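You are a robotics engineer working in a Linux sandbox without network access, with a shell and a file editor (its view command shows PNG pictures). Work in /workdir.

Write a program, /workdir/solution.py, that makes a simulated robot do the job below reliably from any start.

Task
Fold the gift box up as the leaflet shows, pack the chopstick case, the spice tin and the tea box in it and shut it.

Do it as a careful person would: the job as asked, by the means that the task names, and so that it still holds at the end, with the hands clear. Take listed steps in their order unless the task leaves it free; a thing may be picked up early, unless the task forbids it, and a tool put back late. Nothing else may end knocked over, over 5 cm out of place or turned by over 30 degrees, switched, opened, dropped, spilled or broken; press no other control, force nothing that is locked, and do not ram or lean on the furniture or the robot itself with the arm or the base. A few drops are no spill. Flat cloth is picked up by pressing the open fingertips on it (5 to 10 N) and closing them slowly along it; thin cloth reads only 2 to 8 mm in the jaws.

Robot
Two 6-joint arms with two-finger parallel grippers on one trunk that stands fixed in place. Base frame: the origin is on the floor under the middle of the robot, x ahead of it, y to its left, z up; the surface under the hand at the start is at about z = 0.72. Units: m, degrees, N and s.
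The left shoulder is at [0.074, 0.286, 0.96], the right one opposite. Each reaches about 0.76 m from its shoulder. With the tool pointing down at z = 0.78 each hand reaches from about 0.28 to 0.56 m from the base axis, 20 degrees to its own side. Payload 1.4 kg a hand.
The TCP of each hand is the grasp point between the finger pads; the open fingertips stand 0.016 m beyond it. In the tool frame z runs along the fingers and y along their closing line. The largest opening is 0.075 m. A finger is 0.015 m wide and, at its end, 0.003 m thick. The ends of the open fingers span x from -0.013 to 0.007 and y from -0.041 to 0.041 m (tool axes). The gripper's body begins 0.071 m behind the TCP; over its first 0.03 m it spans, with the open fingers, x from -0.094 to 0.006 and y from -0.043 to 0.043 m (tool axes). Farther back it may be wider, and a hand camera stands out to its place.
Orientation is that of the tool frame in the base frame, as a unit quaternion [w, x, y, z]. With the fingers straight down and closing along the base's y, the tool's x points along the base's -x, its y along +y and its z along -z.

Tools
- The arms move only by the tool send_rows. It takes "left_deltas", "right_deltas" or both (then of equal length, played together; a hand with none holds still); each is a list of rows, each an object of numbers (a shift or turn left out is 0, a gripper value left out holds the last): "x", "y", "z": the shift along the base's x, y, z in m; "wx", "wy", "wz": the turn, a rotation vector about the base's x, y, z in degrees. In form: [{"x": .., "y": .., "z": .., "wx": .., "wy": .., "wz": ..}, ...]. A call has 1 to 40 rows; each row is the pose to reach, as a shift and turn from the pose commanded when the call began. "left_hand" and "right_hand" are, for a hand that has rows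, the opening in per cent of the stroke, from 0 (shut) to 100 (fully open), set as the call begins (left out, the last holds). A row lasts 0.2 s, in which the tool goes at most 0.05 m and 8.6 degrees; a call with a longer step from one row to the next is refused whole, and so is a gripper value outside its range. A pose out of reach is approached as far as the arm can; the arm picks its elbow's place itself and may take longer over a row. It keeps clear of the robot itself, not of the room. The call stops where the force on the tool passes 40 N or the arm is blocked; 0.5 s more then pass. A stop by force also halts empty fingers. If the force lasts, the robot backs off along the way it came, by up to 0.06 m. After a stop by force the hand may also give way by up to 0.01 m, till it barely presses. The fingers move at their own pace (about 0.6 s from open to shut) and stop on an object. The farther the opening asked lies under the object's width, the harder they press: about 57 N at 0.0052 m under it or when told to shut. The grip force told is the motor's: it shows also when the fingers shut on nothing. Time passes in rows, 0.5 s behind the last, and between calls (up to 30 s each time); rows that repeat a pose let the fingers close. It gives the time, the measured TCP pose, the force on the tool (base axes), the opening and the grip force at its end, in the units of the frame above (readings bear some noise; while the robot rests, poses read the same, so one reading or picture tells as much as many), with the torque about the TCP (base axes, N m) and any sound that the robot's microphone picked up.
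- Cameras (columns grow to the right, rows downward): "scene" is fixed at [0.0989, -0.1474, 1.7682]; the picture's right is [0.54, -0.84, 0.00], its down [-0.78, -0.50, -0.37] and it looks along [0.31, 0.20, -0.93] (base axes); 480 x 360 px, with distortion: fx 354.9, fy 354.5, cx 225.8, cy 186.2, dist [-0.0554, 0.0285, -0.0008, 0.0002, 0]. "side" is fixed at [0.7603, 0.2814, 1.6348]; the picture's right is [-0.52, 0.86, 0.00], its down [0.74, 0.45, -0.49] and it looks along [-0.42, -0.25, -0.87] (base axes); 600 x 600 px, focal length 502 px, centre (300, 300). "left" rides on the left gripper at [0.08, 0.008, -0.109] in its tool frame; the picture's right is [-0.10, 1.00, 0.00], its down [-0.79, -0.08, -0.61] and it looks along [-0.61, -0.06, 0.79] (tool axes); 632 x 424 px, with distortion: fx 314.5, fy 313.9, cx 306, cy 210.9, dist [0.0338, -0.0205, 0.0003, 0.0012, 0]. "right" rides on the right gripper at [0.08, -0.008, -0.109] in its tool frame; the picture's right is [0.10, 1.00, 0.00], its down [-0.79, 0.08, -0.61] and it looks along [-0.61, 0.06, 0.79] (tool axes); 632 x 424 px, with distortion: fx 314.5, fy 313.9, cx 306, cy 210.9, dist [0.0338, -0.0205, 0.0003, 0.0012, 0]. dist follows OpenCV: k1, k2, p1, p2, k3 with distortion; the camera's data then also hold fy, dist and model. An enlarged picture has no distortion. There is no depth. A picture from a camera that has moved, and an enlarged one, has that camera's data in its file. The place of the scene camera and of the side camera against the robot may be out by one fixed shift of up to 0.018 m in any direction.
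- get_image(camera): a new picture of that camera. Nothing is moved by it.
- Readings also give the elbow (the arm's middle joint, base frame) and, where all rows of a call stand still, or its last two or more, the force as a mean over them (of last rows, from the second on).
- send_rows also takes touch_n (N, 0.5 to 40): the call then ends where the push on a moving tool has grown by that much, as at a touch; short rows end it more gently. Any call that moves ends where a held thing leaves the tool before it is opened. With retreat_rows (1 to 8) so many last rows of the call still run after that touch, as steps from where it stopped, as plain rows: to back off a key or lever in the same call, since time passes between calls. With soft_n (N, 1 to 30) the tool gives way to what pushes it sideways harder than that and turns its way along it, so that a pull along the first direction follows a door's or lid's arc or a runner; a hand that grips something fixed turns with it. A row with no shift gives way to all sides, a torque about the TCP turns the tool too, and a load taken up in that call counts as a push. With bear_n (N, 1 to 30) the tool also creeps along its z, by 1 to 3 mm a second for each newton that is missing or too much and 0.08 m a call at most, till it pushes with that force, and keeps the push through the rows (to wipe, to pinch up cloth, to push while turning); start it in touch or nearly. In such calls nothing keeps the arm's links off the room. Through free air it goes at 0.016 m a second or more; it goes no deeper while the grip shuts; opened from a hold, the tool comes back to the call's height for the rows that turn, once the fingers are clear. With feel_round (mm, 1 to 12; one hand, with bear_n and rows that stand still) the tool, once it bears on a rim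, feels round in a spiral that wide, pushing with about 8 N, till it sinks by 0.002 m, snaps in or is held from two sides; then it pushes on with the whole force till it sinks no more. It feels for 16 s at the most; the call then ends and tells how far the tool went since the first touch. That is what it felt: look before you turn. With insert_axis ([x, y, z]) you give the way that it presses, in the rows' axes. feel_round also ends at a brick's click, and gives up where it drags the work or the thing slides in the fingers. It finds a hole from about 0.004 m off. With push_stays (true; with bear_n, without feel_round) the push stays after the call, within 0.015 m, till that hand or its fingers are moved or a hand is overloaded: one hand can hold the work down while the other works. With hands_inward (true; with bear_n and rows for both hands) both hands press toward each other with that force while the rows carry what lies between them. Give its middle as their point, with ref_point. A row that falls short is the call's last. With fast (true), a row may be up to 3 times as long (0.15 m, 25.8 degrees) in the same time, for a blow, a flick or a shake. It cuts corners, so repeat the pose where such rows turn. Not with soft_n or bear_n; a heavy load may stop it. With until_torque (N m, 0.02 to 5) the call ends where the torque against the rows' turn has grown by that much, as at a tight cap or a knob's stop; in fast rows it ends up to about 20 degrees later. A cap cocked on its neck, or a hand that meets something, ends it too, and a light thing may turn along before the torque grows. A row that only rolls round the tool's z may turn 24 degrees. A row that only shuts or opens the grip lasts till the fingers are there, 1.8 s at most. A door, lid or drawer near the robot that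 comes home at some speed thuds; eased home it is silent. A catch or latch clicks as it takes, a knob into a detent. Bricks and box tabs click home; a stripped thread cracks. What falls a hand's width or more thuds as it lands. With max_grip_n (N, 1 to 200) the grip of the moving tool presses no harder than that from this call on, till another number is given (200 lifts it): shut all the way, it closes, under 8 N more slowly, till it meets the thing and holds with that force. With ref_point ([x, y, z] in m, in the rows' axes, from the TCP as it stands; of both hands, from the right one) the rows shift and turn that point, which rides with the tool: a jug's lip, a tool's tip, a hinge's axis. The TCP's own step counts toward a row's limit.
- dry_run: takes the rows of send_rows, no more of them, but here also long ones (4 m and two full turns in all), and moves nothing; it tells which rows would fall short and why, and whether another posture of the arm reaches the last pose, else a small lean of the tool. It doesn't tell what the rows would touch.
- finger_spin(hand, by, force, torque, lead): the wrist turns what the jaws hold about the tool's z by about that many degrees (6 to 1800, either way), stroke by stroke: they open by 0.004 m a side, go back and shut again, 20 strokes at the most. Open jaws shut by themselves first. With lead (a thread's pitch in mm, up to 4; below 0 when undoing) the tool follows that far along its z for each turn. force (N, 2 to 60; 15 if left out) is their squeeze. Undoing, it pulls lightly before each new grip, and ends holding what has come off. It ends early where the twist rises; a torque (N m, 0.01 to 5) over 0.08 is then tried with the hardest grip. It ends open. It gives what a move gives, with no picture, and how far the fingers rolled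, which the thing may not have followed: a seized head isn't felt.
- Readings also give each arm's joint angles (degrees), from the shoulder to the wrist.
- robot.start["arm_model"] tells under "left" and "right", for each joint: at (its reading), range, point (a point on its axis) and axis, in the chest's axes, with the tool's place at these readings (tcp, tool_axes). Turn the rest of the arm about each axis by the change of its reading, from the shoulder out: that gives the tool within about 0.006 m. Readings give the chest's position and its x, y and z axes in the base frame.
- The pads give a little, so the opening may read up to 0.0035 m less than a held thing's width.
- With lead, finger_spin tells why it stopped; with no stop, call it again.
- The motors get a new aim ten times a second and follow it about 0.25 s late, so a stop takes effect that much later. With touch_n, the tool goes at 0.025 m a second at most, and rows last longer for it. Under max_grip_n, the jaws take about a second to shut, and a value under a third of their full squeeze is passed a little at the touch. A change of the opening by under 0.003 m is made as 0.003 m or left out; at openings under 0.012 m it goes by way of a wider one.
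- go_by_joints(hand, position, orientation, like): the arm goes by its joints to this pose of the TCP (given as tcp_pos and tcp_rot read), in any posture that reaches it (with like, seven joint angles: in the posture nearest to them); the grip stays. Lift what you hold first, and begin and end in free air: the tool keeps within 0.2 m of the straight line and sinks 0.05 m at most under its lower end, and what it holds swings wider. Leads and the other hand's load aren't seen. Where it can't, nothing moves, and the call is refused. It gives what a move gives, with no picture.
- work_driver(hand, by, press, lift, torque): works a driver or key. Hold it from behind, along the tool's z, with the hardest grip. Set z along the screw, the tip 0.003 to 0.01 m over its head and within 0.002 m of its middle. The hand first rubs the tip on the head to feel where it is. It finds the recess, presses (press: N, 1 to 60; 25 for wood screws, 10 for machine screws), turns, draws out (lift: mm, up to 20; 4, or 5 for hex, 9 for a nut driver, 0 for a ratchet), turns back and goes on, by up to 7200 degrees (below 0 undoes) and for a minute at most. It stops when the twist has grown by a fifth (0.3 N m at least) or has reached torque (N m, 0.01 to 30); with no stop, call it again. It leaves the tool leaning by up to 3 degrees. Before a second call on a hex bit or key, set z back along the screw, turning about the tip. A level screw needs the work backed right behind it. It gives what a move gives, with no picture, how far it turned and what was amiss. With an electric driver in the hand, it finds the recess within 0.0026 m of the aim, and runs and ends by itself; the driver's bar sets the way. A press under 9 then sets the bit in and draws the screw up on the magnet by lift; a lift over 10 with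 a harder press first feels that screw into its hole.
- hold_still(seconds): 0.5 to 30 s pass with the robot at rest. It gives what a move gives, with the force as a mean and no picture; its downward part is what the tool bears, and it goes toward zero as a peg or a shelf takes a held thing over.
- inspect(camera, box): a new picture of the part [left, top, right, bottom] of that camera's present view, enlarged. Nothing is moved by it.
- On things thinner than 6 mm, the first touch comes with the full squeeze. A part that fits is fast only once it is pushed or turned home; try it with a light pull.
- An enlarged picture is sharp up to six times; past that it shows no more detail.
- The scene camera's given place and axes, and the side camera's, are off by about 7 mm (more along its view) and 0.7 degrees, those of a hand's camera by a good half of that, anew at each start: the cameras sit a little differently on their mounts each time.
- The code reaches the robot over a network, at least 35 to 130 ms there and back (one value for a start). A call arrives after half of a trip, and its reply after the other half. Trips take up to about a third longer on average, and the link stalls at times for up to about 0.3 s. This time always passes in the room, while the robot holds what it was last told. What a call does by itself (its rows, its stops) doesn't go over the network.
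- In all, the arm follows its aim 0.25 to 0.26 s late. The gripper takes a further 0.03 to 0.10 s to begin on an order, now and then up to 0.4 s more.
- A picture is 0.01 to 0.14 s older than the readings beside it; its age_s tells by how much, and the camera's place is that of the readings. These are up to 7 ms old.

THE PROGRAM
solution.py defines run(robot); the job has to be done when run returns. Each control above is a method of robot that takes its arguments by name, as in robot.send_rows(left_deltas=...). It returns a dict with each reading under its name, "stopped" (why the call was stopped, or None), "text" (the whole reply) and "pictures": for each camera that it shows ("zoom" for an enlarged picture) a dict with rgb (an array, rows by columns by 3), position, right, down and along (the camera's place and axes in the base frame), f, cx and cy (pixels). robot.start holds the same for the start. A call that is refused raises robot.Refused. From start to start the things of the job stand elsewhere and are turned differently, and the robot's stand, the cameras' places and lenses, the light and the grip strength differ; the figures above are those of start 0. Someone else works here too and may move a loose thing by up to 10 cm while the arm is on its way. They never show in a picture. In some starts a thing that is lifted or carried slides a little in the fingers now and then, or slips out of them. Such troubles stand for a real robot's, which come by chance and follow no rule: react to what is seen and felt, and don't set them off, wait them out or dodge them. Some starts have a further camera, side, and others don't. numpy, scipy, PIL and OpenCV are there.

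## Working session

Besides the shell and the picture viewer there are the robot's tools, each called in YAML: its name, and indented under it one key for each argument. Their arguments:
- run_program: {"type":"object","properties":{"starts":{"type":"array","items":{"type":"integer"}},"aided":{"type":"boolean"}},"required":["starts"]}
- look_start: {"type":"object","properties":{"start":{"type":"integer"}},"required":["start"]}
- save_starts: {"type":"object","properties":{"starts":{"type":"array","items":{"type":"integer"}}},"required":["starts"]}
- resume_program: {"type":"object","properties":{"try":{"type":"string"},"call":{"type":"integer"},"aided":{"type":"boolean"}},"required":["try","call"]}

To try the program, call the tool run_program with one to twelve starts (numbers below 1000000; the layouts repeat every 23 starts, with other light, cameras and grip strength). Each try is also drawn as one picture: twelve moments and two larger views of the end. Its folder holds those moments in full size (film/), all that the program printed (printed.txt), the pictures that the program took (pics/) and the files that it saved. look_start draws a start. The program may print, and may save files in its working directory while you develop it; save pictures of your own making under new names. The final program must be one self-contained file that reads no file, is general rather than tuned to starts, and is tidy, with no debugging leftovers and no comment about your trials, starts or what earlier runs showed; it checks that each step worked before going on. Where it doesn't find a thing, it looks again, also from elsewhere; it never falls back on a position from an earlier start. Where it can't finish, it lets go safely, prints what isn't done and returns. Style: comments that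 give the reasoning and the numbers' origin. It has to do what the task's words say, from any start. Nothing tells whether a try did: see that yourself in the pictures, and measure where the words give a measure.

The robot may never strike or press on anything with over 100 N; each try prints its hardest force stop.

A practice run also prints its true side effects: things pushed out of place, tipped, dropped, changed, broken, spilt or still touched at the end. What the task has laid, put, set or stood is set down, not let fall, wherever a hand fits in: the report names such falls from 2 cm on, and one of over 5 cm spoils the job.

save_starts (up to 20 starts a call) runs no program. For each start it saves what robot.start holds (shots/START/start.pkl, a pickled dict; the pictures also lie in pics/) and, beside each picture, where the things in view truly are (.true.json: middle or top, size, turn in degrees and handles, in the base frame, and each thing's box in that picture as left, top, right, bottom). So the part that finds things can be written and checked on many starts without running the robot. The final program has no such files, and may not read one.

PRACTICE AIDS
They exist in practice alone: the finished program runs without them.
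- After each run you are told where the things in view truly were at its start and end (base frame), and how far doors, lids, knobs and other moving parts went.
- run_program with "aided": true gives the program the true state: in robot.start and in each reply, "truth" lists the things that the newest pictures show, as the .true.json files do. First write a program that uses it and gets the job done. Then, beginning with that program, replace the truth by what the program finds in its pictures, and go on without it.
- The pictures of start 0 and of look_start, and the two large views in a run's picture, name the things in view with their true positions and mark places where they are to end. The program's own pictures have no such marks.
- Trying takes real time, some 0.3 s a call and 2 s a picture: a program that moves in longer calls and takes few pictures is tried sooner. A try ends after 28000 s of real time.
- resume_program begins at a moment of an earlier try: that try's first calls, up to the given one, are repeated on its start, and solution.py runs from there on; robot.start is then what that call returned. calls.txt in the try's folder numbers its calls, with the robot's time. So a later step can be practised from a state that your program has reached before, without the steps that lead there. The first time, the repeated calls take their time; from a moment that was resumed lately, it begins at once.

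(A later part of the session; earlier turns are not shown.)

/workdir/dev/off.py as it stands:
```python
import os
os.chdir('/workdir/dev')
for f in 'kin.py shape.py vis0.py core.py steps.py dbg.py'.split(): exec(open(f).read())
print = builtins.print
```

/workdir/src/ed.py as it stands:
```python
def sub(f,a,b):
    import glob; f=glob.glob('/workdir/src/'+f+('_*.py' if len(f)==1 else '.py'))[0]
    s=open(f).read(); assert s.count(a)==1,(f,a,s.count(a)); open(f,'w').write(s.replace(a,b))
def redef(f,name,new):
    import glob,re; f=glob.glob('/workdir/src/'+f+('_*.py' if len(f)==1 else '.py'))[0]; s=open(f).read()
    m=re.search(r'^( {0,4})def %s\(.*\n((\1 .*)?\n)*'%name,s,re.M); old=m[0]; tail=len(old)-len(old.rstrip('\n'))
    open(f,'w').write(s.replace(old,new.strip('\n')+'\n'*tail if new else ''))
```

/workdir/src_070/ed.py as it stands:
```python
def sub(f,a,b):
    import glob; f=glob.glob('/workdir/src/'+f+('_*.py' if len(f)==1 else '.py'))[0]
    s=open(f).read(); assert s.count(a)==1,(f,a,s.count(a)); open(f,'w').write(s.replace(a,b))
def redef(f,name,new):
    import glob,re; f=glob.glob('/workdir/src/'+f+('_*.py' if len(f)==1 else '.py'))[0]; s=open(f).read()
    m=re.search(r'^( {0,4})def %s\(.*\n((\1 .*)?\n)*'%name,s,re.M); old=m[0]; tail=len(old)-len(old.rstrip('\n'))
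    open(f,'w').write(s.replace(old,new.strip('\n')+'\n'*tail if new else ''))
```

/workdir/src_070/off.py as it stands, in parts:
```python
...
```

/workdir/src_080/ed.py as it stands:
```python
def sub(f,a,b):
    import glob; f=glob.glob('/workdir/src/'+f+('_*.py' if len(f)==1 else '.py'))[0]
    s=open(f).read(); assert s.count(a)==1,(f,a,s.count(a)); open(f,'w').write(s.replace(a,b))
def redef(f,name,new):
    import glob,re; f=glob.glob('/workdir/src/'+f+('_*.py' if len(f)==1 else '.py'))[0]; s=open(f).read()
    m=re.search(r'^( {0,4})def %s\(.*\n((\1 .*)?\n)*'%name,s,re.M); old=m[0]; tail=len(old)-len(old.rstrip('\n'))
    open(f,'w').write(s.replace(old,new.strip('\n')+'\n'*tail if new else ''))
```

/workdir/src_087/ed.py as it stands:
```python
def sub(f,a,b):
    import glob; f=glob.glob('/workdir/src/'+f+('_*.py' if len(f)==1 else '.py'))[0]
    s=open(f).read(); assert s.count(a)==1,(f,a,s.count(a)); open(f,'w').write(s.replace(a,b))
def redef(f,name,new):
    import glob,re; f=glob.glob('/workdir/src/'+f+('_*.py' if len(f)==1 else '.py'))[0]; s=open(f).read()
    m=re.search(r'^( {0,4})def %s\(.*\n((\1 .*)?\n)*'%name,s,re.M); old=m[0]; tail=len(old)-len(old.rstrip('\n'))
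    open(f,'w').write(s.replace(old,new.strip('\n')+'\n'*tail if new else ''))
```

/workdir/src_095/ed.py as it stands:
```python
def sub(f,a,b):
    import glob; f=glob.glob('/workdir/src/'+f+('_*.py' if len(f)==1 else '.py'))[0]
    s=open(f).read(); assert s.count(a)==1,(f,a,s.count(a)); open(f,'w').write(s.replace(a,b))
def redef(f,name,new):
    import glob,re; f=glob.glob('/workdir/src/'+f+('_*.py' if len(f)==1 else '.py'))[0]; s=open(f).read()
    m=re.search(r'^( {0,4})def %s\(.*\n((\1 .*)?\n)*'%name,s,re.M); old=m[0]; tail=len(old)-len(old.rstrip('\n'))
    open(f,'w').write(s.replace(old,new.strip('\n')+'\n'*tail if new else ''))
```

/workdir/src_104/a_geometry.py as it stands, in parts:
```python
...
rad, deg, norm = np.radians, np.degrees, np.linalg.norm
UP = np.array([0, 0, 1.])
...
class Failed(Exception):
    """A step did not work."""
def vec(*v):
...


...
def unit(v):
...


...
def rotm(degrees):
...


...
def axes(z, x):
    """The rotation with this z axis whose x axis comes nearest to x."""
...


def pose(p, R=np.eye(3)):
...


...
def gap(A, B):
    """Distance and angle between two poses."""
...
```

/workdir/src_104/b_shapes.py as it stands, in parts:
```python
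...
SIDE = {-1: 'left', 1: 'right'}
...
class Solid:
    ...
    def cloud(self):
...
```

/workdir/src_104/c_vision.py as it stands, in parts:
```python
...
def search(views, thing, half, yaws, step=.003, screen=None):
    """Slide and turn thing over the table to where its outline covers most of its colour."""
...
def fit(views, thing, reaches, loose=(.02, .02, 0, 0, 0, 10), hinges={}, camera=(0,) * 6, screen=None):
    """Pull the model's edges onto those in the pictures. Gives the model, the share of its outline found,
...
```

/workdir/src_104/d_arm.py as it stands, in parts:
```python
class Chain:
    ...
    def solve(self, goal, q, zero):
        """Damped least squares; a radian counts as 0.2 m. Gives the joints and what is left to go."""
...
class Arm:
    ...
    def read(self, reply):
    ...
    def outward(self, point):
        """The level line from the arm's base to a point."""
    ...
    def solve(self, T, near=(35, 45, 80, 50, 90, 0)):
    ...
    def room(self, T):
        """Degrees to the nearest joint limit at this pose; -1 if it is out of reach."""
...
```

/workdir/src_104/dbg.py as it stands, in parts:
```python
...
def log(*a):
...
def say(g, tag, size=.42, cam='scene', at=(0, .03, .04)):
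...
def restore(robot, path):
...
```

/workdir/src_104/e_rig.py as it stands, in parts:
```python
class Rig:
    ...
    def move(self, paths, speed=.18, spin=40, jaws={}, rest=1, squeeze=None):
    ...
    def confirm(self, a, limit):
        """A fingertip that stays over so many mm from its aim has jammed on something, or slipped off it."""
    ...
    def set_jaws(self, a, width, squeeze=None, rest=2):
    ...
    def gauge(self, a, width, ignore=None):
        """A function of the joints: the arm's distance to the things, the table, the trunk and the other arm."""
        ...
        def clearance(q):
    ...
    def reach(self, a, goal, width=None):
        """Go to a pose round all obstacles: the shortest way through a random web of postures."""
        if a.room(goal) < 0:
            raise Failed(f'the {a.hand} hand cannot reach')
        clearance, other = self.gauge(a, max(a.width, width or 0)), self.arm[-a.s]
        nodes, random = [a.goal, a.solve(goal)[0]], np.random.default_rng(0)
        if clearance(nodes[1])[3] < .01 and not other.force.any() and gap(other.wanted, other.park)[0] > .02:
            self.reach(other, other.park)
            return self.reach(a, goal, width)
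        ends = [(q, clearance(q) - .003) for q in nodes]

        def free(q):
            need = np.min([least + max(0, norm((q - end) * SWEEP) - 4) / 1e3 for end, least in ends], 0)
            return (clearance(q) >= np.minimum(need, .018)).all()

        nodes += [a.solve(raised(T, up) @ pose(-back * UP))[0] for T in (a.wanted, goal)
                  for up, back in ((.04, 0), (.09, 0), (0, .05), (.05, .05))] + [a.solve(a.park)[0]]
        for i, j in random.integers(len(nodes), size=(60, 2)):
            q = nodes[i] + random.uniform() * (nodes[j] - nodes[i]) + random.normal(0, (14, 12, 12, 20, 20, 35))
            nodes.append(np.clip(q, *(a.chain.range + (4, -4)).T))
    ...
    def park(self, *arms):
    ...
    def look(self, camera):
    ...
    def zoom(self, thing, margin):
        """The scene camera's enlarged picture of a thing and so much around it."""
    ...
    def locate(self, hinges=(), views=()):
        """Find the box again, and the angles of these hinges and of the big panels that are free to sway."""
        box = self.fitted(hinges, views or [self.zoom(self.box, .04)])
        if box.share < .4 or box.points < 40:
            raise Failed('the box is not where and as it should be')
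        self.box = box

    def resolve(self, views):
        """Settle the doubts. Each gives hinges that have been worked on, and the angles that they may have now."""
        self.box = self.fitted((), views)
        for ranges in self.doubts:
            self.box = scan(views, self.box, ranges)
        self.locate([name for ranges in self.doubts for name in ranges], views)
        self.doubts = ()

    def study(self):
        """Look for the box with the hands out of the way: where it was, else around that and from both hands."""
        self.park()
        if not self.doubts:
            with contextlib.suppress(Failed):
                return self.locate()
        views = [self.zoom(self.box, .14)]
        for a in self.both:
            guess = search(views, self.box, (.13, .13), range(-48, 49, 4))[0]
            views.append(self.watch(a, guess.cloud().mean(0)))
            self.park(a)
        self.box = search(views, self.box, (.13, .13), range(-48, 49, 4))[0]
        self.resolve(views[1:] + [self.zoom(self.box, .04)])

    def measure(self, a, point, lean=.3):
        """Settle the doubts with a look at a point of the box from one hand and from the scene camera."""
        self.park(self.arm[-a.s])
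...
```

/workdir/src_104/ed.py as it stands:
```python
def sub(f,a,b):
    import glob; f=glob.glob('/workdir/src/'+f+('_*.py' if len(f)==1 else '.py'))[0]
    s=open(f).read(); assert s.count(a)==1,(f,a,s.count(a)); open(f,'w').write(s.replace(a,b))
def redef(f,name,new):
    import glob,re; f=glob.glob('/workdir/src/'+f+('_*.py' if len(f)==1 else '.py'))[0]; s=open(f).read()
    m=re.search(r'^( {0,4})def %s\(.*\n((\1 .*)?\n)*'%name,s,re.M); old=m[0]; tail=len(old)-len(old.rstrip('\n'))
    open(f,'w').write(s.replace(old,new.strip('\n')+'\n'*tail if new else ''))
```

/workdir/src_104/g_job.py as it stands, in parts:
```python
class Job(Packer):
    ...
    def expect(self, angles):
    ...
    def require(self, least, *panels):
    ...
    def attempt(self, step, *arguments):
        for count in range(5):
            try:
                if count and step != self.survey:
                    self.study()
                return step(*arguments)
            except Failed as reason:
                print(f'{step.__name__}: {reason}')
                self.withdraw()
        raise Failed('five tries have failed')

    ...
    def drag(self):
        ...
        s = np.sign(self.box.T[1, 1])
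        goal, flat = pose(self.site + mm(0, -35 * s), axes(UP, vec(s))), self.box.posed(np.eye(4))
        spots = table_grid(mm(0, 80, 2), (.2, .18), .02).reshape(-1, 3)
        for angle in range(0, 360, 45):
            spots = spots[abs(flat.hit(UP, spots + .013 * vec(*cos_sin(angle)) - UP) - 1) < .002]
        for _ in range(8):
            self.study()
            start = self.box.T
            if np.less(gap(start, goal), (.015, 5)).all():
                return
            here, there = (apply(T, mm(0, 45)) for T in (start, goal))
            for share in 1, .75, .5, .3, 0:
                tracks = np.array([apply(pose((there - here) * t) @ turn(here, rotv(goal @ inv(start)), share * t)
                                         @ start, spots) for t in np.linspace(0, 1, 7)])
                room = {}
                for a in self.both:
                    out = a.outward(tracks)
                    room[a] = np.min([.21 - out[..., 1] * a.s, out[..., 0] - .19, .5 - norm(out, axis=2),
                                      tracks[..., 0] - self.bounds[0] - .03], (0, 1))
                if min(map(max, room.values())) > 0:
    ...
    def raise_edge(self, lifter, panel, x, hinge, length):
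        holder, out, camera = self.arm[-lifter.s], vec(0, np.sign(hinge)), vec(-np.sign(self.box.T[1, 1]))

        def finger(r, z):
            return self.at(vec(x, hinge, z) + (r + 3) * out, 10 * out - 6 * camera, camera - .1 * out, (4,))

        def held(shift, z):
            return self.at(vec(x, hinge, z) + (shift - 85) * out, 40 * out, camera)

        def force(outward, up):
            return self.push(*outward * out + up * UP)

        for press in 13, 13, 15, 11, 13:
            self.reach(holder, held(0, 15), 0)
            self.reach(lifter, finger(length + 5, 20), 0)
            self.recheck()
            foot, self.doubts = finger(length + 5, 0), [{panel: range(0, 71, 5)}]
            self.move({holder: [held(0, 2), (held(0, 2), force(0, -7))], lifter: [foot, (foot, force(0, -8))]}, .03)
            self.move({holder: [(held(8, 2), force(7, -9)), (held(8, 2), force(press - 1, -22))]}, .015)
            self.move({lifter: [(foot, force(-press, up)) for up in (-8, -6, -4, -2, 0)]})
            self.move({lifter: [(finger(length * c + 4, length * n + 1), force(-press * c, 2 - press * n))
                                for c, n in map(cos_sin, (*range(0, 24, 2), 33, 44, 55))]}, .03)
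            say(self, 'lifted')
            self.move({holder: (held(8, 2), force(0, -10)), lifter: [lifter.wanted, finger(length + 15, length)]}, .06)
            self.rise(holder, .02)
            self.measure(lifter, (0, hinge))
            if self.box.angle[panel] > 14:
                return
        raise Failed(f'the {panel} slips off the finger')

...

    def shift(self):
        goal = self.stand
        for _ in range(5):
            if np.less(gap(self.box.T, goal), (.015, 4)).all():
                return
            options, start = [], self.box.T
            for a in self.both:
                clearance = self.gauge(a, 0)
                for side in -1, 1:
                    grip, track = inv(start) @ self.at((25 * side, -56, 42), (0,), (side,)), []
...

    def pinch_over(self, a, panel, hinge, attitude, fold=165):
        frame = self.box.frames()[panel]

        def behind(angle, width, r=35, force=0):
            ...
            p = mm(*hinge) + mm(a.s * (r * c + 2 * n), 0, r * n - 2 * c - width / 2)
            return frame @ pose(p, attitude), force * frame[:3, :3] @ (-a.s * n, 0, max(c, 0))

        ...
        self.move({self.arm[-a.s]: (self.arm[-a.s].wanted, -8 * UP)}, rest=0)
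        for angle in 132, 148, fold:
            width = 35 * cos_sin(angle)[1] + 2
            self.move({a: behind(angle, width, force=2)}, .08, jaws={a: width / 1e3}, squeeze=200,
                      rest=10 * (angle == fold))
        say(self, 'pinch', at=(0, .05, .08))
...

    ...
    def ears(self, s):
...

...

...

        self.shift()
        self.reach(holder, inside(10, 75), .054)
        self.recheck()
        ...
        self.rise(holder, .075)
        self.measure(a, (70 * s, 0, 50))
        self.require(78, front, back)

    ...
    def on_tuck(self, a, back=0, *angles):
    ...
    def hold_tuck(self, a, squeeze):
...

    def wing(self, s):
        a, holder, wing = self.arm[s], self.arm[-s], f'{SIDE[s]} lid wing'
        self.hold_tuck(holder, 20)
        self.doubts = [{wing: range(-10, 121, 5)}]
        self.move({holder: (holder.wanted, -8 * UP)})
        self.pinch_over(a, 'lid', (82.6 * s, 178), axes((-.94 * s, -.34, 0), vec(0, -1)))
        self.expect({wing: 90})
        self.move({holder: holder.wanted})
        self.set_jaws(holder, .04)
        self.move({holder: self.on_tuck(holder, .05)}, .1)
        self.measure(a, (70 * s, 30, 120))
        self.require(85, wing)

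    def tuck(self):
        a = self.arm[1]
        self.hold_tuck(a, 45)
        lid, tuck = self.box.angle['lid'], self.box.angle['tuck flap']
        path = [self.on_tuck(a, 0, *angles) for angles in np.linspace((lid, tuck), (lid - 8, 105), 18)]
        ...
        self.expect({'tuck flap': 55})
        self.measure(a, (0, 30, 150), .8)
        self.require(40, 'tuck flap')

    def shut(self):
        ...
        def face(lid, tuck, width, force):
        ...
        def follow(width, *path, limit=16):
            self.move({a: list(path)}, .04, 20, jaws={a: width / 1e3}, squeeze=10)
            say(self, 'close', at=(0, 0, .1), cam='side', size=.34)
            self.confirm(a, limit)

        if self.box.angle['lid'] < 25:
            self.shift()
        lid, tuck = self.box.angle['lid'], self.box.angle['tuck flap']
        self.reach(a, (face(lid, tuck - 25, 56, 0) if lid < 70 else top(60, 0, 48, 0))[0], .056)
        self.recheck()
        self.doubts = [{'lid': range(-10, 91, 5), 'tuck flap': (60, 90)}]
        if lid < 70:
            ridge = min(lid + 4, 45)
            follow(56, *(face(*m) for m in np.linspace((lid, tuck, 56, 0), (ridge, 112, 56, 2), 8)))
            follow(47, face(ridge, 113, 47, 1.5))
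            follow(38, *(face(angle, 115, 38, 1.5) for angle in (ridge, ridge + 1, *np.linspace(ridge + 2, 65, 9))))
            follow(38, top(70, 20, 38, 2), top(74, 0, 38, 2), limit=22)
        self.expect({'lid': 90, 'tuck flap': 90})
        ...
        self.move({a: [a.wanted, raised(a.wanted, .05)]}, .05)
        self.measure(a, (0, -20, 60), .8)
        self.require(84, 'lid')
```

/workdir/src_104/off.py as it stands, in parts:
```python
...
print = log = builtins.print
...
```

View /workdir/dev/t.png

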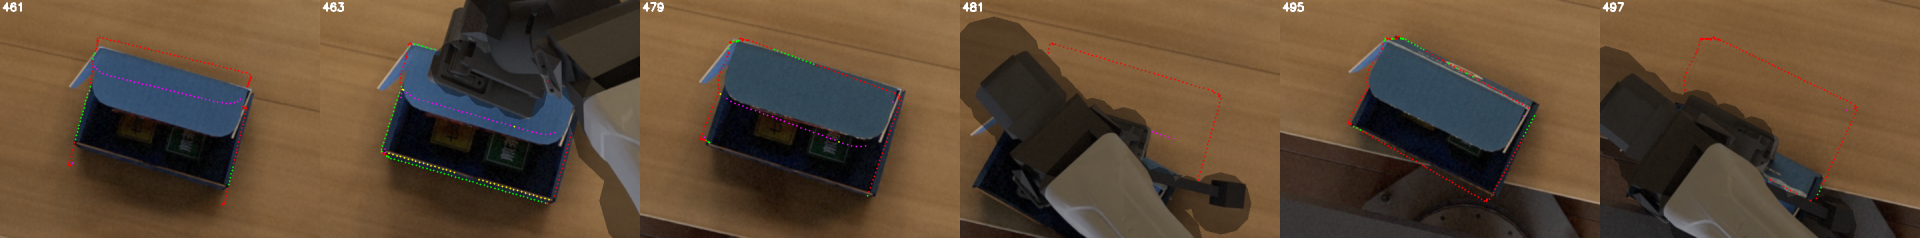

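```bash
cd /workdir; cat > src/t16.py <<'E'
exec(open('/workdir/src/off.py').read())
for run in ('104_start77/cp_tuck.pkl','104_start68/cp_ears.pkl','104_start68/cp_edges.pkl','104_start68/cp_walls.pkl'):
  g=restore(None,run); c=g.box.cloud(); point=(c.min(0)+c.max(0))/2; print(run,(point*1e3).round())
  for a in g.both:
    out=[]
    for fx,fy in ((.1,.3),(.2,.3),(.3,.3),(.1,.5),(.2,.5),(.3,.5)):
        R=axes((fx,fy*a.s,-1),vec(0,-a.s)); T=pose(point-R@(vec(-.1,0,.3)+a.mount[:3,3]),R); out.append((int(a.room(T)),int(g.gauge(a,0)(a.solve(T)[0])[:3].min()*1e3),((T@a.eye)[:3,3]*1e3).round().astype(int).tolist()))
    print(*out)
E
python3 src/t16.py
```

```text
104_start77/cp_tuck.pkl [406. -11. 826.]
(20, 73, [375, 168, 1085]) (28, 81, [350, 167, 1082]) (35, 90, [326, 165, 1076]) (31, 63, [379, 210, 1051]) (38, 71, [357, 208, 1048]) (45, 80, [335, 206, 1045])
(15, 75, [379, -190, 1084]) (24, 83, [354, -189, 1081]) (32, 92, [330, -188, 1076]) (26, 65, [382, -232, 1050]) (34, 73, [360, -231, 1048]) (41, 82, [339, -229, 1045])
104_start68/cp_ears.pkl [436.  23. 821.]
(16, 121, [414, 203, 1076]) (26, 127, [389, 202, 1073]) (34, 130, [365, 200, 1069]) (27, 126, [417, 244, 1042]) (36, 130, [395, 243, 1040]) (44, 131, [374, 241, 1037])
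(7, 114, [407, -162, 1077]) (19, 122, [382, -161, 1074]) (28, 126, [359, -159, 1069]) (19, 122, [411, -203, 1042]) (29, 127, [389, -202, 1040]) (38, 129, [368, -200, 1037])
104_start68/cp_edges.pkl [374. -23. 734.]
(40, 125, [351, 157, 989]) (48, 121, [326, 156, 986]) (55, 99, [303, 155, 982]) (52, 129, [355, 198, 954]) (57, 115, [333, 197, 953]) (49, 94, [312, 195, 950])
(35, 127, [345, -207, 990]) (43, 129, [320, -206, 987]) (51, 115, [296, -205, 982]) (43, 129, [349, -249, 955]) (51, 130, [327, -247, 953]) (44, 111, [306, -245, 949])
104_start68/cp_walls.pkl [374.  23. 831.]
(19, 129, [352, 204, 1086]) (27, 131, [327, 203, 1083]) (33, 131, [303, 201, 1079]) (29, 131, [355, 245, 1051]) (36, 131, [334, 243, 1050]) (43, 130, [313, 241, 1047])
(12, 56, [346, -161, 1087]) (21, 52, [321, -160, 1084]) (28, 48, [297, -158, 1079]) (23, 43, [349, -202, 1052]) (31, 40, [328, -201, 1050]) (38, 37, [307, -199, 1046])
```

```bash
cd /workdir; python3 - <<'E'
exec(open('src/ed.py').read())
redef('e','watch','''
    def watch(self, a, point, sideways=False):
        """A hand camera's picture from 0.32 m, with the point 18 degrees off the tool's axis: above the fingers."""
        out = unit(a.outward(point))
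        for slope in .3, .5, .8, 1.2:
            R = axes(slope * out - UP, vec(0, -a.s) if sideways else -out)
            T = pose(point - R @ (vec(-.1, 0, .3) + a.mount[:3, 3]), R)
            if a.room(T) > 8 and self.gauge(a, 0)(a.solve(T)[0])[:3].min() > .02:
                self.reach(a, T, 0)
                break
        return self.look(a.hand)
''')
redef('e','fitted','''
    def fitted(self, box, views, hinges=()):
        walls = () if self.locked else ('front wall', 'back wall')
        swaying = [name for name in (*walls, 'lid', 'tuck flap') if box.angle[name]]
        return fit(views, box, (24, 16, 10, 6, 4, 3), hinges=dict.fromkeys((*swaying, *hinges), 5))
''')
sub('e',"box = self.fitted(hinges, views or [self.zoom(self.box, .04)])","box = self.fitted(self.box, views or [self.zoom(self.box, .04)], hinges)")
sub('e',"self.box = self.fitted((), views)","self.box = self.fitted(self.box, views)")
redef('e','study','''
    def study(self):
        """Look for the box with the hands out of the way: where it was, else around that and from both hands."""
        self.park()
        if not self.doubts:
            with contextlib.suppress(Failed):
                return self.locate()
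        views, around = [self.zoom(self.box, .14)], ((.13, .13), range(-48, 49, 4))
        for a in self.both:
            points = search(views, self.box, *around)[0].cloud()
            views.append(self.watch(a, (points.min(0) + points.max(0)) / 2, sideways=True))
            self.park(a)
        guesses = self.box, search(views, self.box, *around)[0]
        self.box = max((self.fitted(box, views) for box in guesses), key=lambda box: box.points)
        self.resolve(views[1:] + [self.zoom(self.box, .04)])
''')
redef('e','measure','')
sub('e',"        ends = [(q, clearance(q) - .003) for q in nodes]\n","        ends = [(q, clearance(q) - .003) for q in nodes]\n        if ends[1][1][0] < -.006: log('tight', sys._getframe(1).f_code.co_name, ends[1][1] * 1e3 + 3)\n")
sub('g',"self.measure(lifter, (0, hinge))","self.study()")
sub('g',"self.measure(a, (70 * s, 0, 50))","self.study()")
sub('g',"self.measure(a, (0, 30, 150), .8)","self.study()")
# drag
sub('g',"if np.less(gap(start, goal), (.015, 5)).all():","if np.less(gap(start, goal), (.03, 9) if flat.angle['tuck flap'] > 14 else (.015, 5)).all():")
sub('g',"for share in 1, .75, .5, .3, 0:","for share in 1, .75, .5, .3, float(norm(there - here) < .015):")
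# shift
sub('g',"    def shift(self):","    def shift(self, slack=1):")
sub('g',"if np.less(gap(self.box.T, goal), (.015, 4)).all():","if np.less(gap(self.box.T, goal), (.015 * slack, 4 * slack)).all():")
# wing
sub('g',"def pinch_over(self, a, panel, hinge, attitude, fold=165):","def pinch_over(self, a, panel, hinge, attitude, splay=0):")
sub('g',"            return frame @ pose(p, attitude), force","            R = rotm((0, -a.s * np.interp(angle, (0, 95), (splay, 0)), 0)) @ attitude\n            return frame @ pose(p, R), force")
sub('g',"for angle in 132, 148, fold:","for angle in 132, 148, 165:")
sub('g',"(angle == fold)","(angle == 165)")
sub('g',"""        self.shift()
        self.reach(a, self.on_tuck(a, .05), .05)""","""        self.shift(1 if a.room(self.on_tuck(a)) > 5 else .5)
        self.reach(a, self.on_tuck(a, .05), .05)""")
redef('g','wing','''
    def wing(self, s):
        a, holder, wing = self.arm[s], self.arm[-s], f'{SIDE[s]} lid wing'
        if self.box.angle[wing] >= 83:
            return
        self.hold_tuck(holder, 20)
        self.doubts, lid = [{wing: range(-10, 121, 5)}], self.box.angle['lid']
        self.expect({'lid': 0})
        self.move({holder: [self.on_tuck(holder), (self.on_tuck(holder), -8 * UP)]}, .06)
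        self.pinch_over(a, 'lid', (82.6 * s, 178), axes((-.94 * s, -.34, 0), vec(0, -1)))
        self.expect({wing: 90, 'lid': lid})
        self.move({holder: [holder.wanted, self.on_tuck(holder)]}, .06)
        self.set_jaws(holder, .04)
        self.move({holder: self.on_tuck(holder, .05)}, .1)
        self.study()
        self.require(83, wing)
''')
sub('g',"splay=0):","):"); sub('g',"attitude, ):","attitude):")
sub('g',"            R = rotm((0, -a.s * np.interp(angle, (0, 95), (splay, 0)), 0)) @ attitude\n            return frame @ pose(p, R), force","            return frame @ pose(p, attitude), force")
# shut
sub('g',"""            say(self, 'close', at=(0, 0, .1), cam='side', size=.34)
            self.confirm(a, limit)

        if self.box.angle['lid'] < 25:
            self.shift()
""","""            say(self, 'close', at=(0, 0, .1), cam='side', size=.34)
            trail.extend(T for T, _ in path)
            if gap(a.tip, a.wanted)[0] > limit / 1e3:
                self.move({a: trail[::-1]}, .06, jaws={a: .06})
                raise Failed('the lid has jammed')

        if self.box.angle['lid'] < 25:
            for s in SIDE:
                self.wing(s)
            self.shift(3)
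""")
sub('g',"""        self.doubts = [{'lid': range(-10, 91, 5), 'tuck flap': (60, 90)}]
""","""        self.doubts = [{'lid': range(-10, 91, 5), 'tuck flap': (60, 75, 90)}]
        self.doubts += [{f'{side} lid wing': range(50, 111, 10)} for side in SIDE.values()]
        trail = [a.wanted]
""")
sub('g',"""            follow(38, *(face(angle, 115, 38, 1.5) for angle in (ridge, ridge + 1, *np.linspace(ridge + 2, 65, 9))))
""","""            for part in np.split(np.r_[ridge, ridge + 1, np.linspace(ridge + 2, 65, 9)], (6, 8)):
                follow(38, *(face(angle, 115, 38, 1.5) for angle in part))
""")
sub('g',"self.measure(a, (0, -20, 60), .8)","self.study()")
E
grep -n "measure(" src/*.py; src/mk; cat src/f; (time src/f 4) 2>&1 | tail -5
```

```text
#!/usr/bin/env python3
# dry run of the built solution.py on a kinematic stand-in with blank pictures: catches typos and unreachable poses
import os,sys; os.makedirs(D:='/tmp/f'+(sys.argv[1:] or ['4'])[0],exist_ok=True); os.chdir(D)
if os.path.exists('out.txt'): os.remove('out.txt')
exec(open('/workdir/solution.py').read())
class Fake:
    class Refused(Exception): pass
    start = pickle.load(open('/workdir/shots/%s/start.pkl' % (sys.argv[1:] or [4])[0], 'rb'))
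    def send_rows(s, **k): return dict(stopped=None, text='left_ heard: click, click')
    def get_image(s, camera, box=None): return dict(text='', pictures={'zoom': s.start['pictures'][camera]})
    inspect = get_image
@wrap(Rig, 'play')
def _(g, inner, rows, o):
    inner(g, rows, o)
    for a in rows:
        a.q = a.goal.copy()
        if a.hand + '_hand' in o: a.width = o[a.hand + '_hand'] * .00075
def fit(views, thing, *a, _fit=fit, **k):
    T = [v.T for v in views]; n = len(_fit(views, thing, *a, **k).information)
    for v, t in zip(views, T): v.T = t
    t = thing.posed(); t.points = 200; t.share = .9; t.information = np.eye(n) * 1e8; return t
def search(views, thing, half, *a, _s=search, **k):
    r = _s(views, thing, half, *a, **k); return r if half[0] > .2 else (thing, .8)
if os.path.exists('/workdir/src/fake.py'): exec(open('/workdir/src/fake.py').read())
t0 = time.time(); run(Fake())
builtins.print(*open('out.txt').read().splitlines()[-1:], 'cpu %.0f' % (time.time() - t0), D)
CHECKPOINT shut 455 t=0 00:25:00 cpu 77 /tmp/f4

real	1m17.396s
user	1m17.202s
sys	0m0.312s
```

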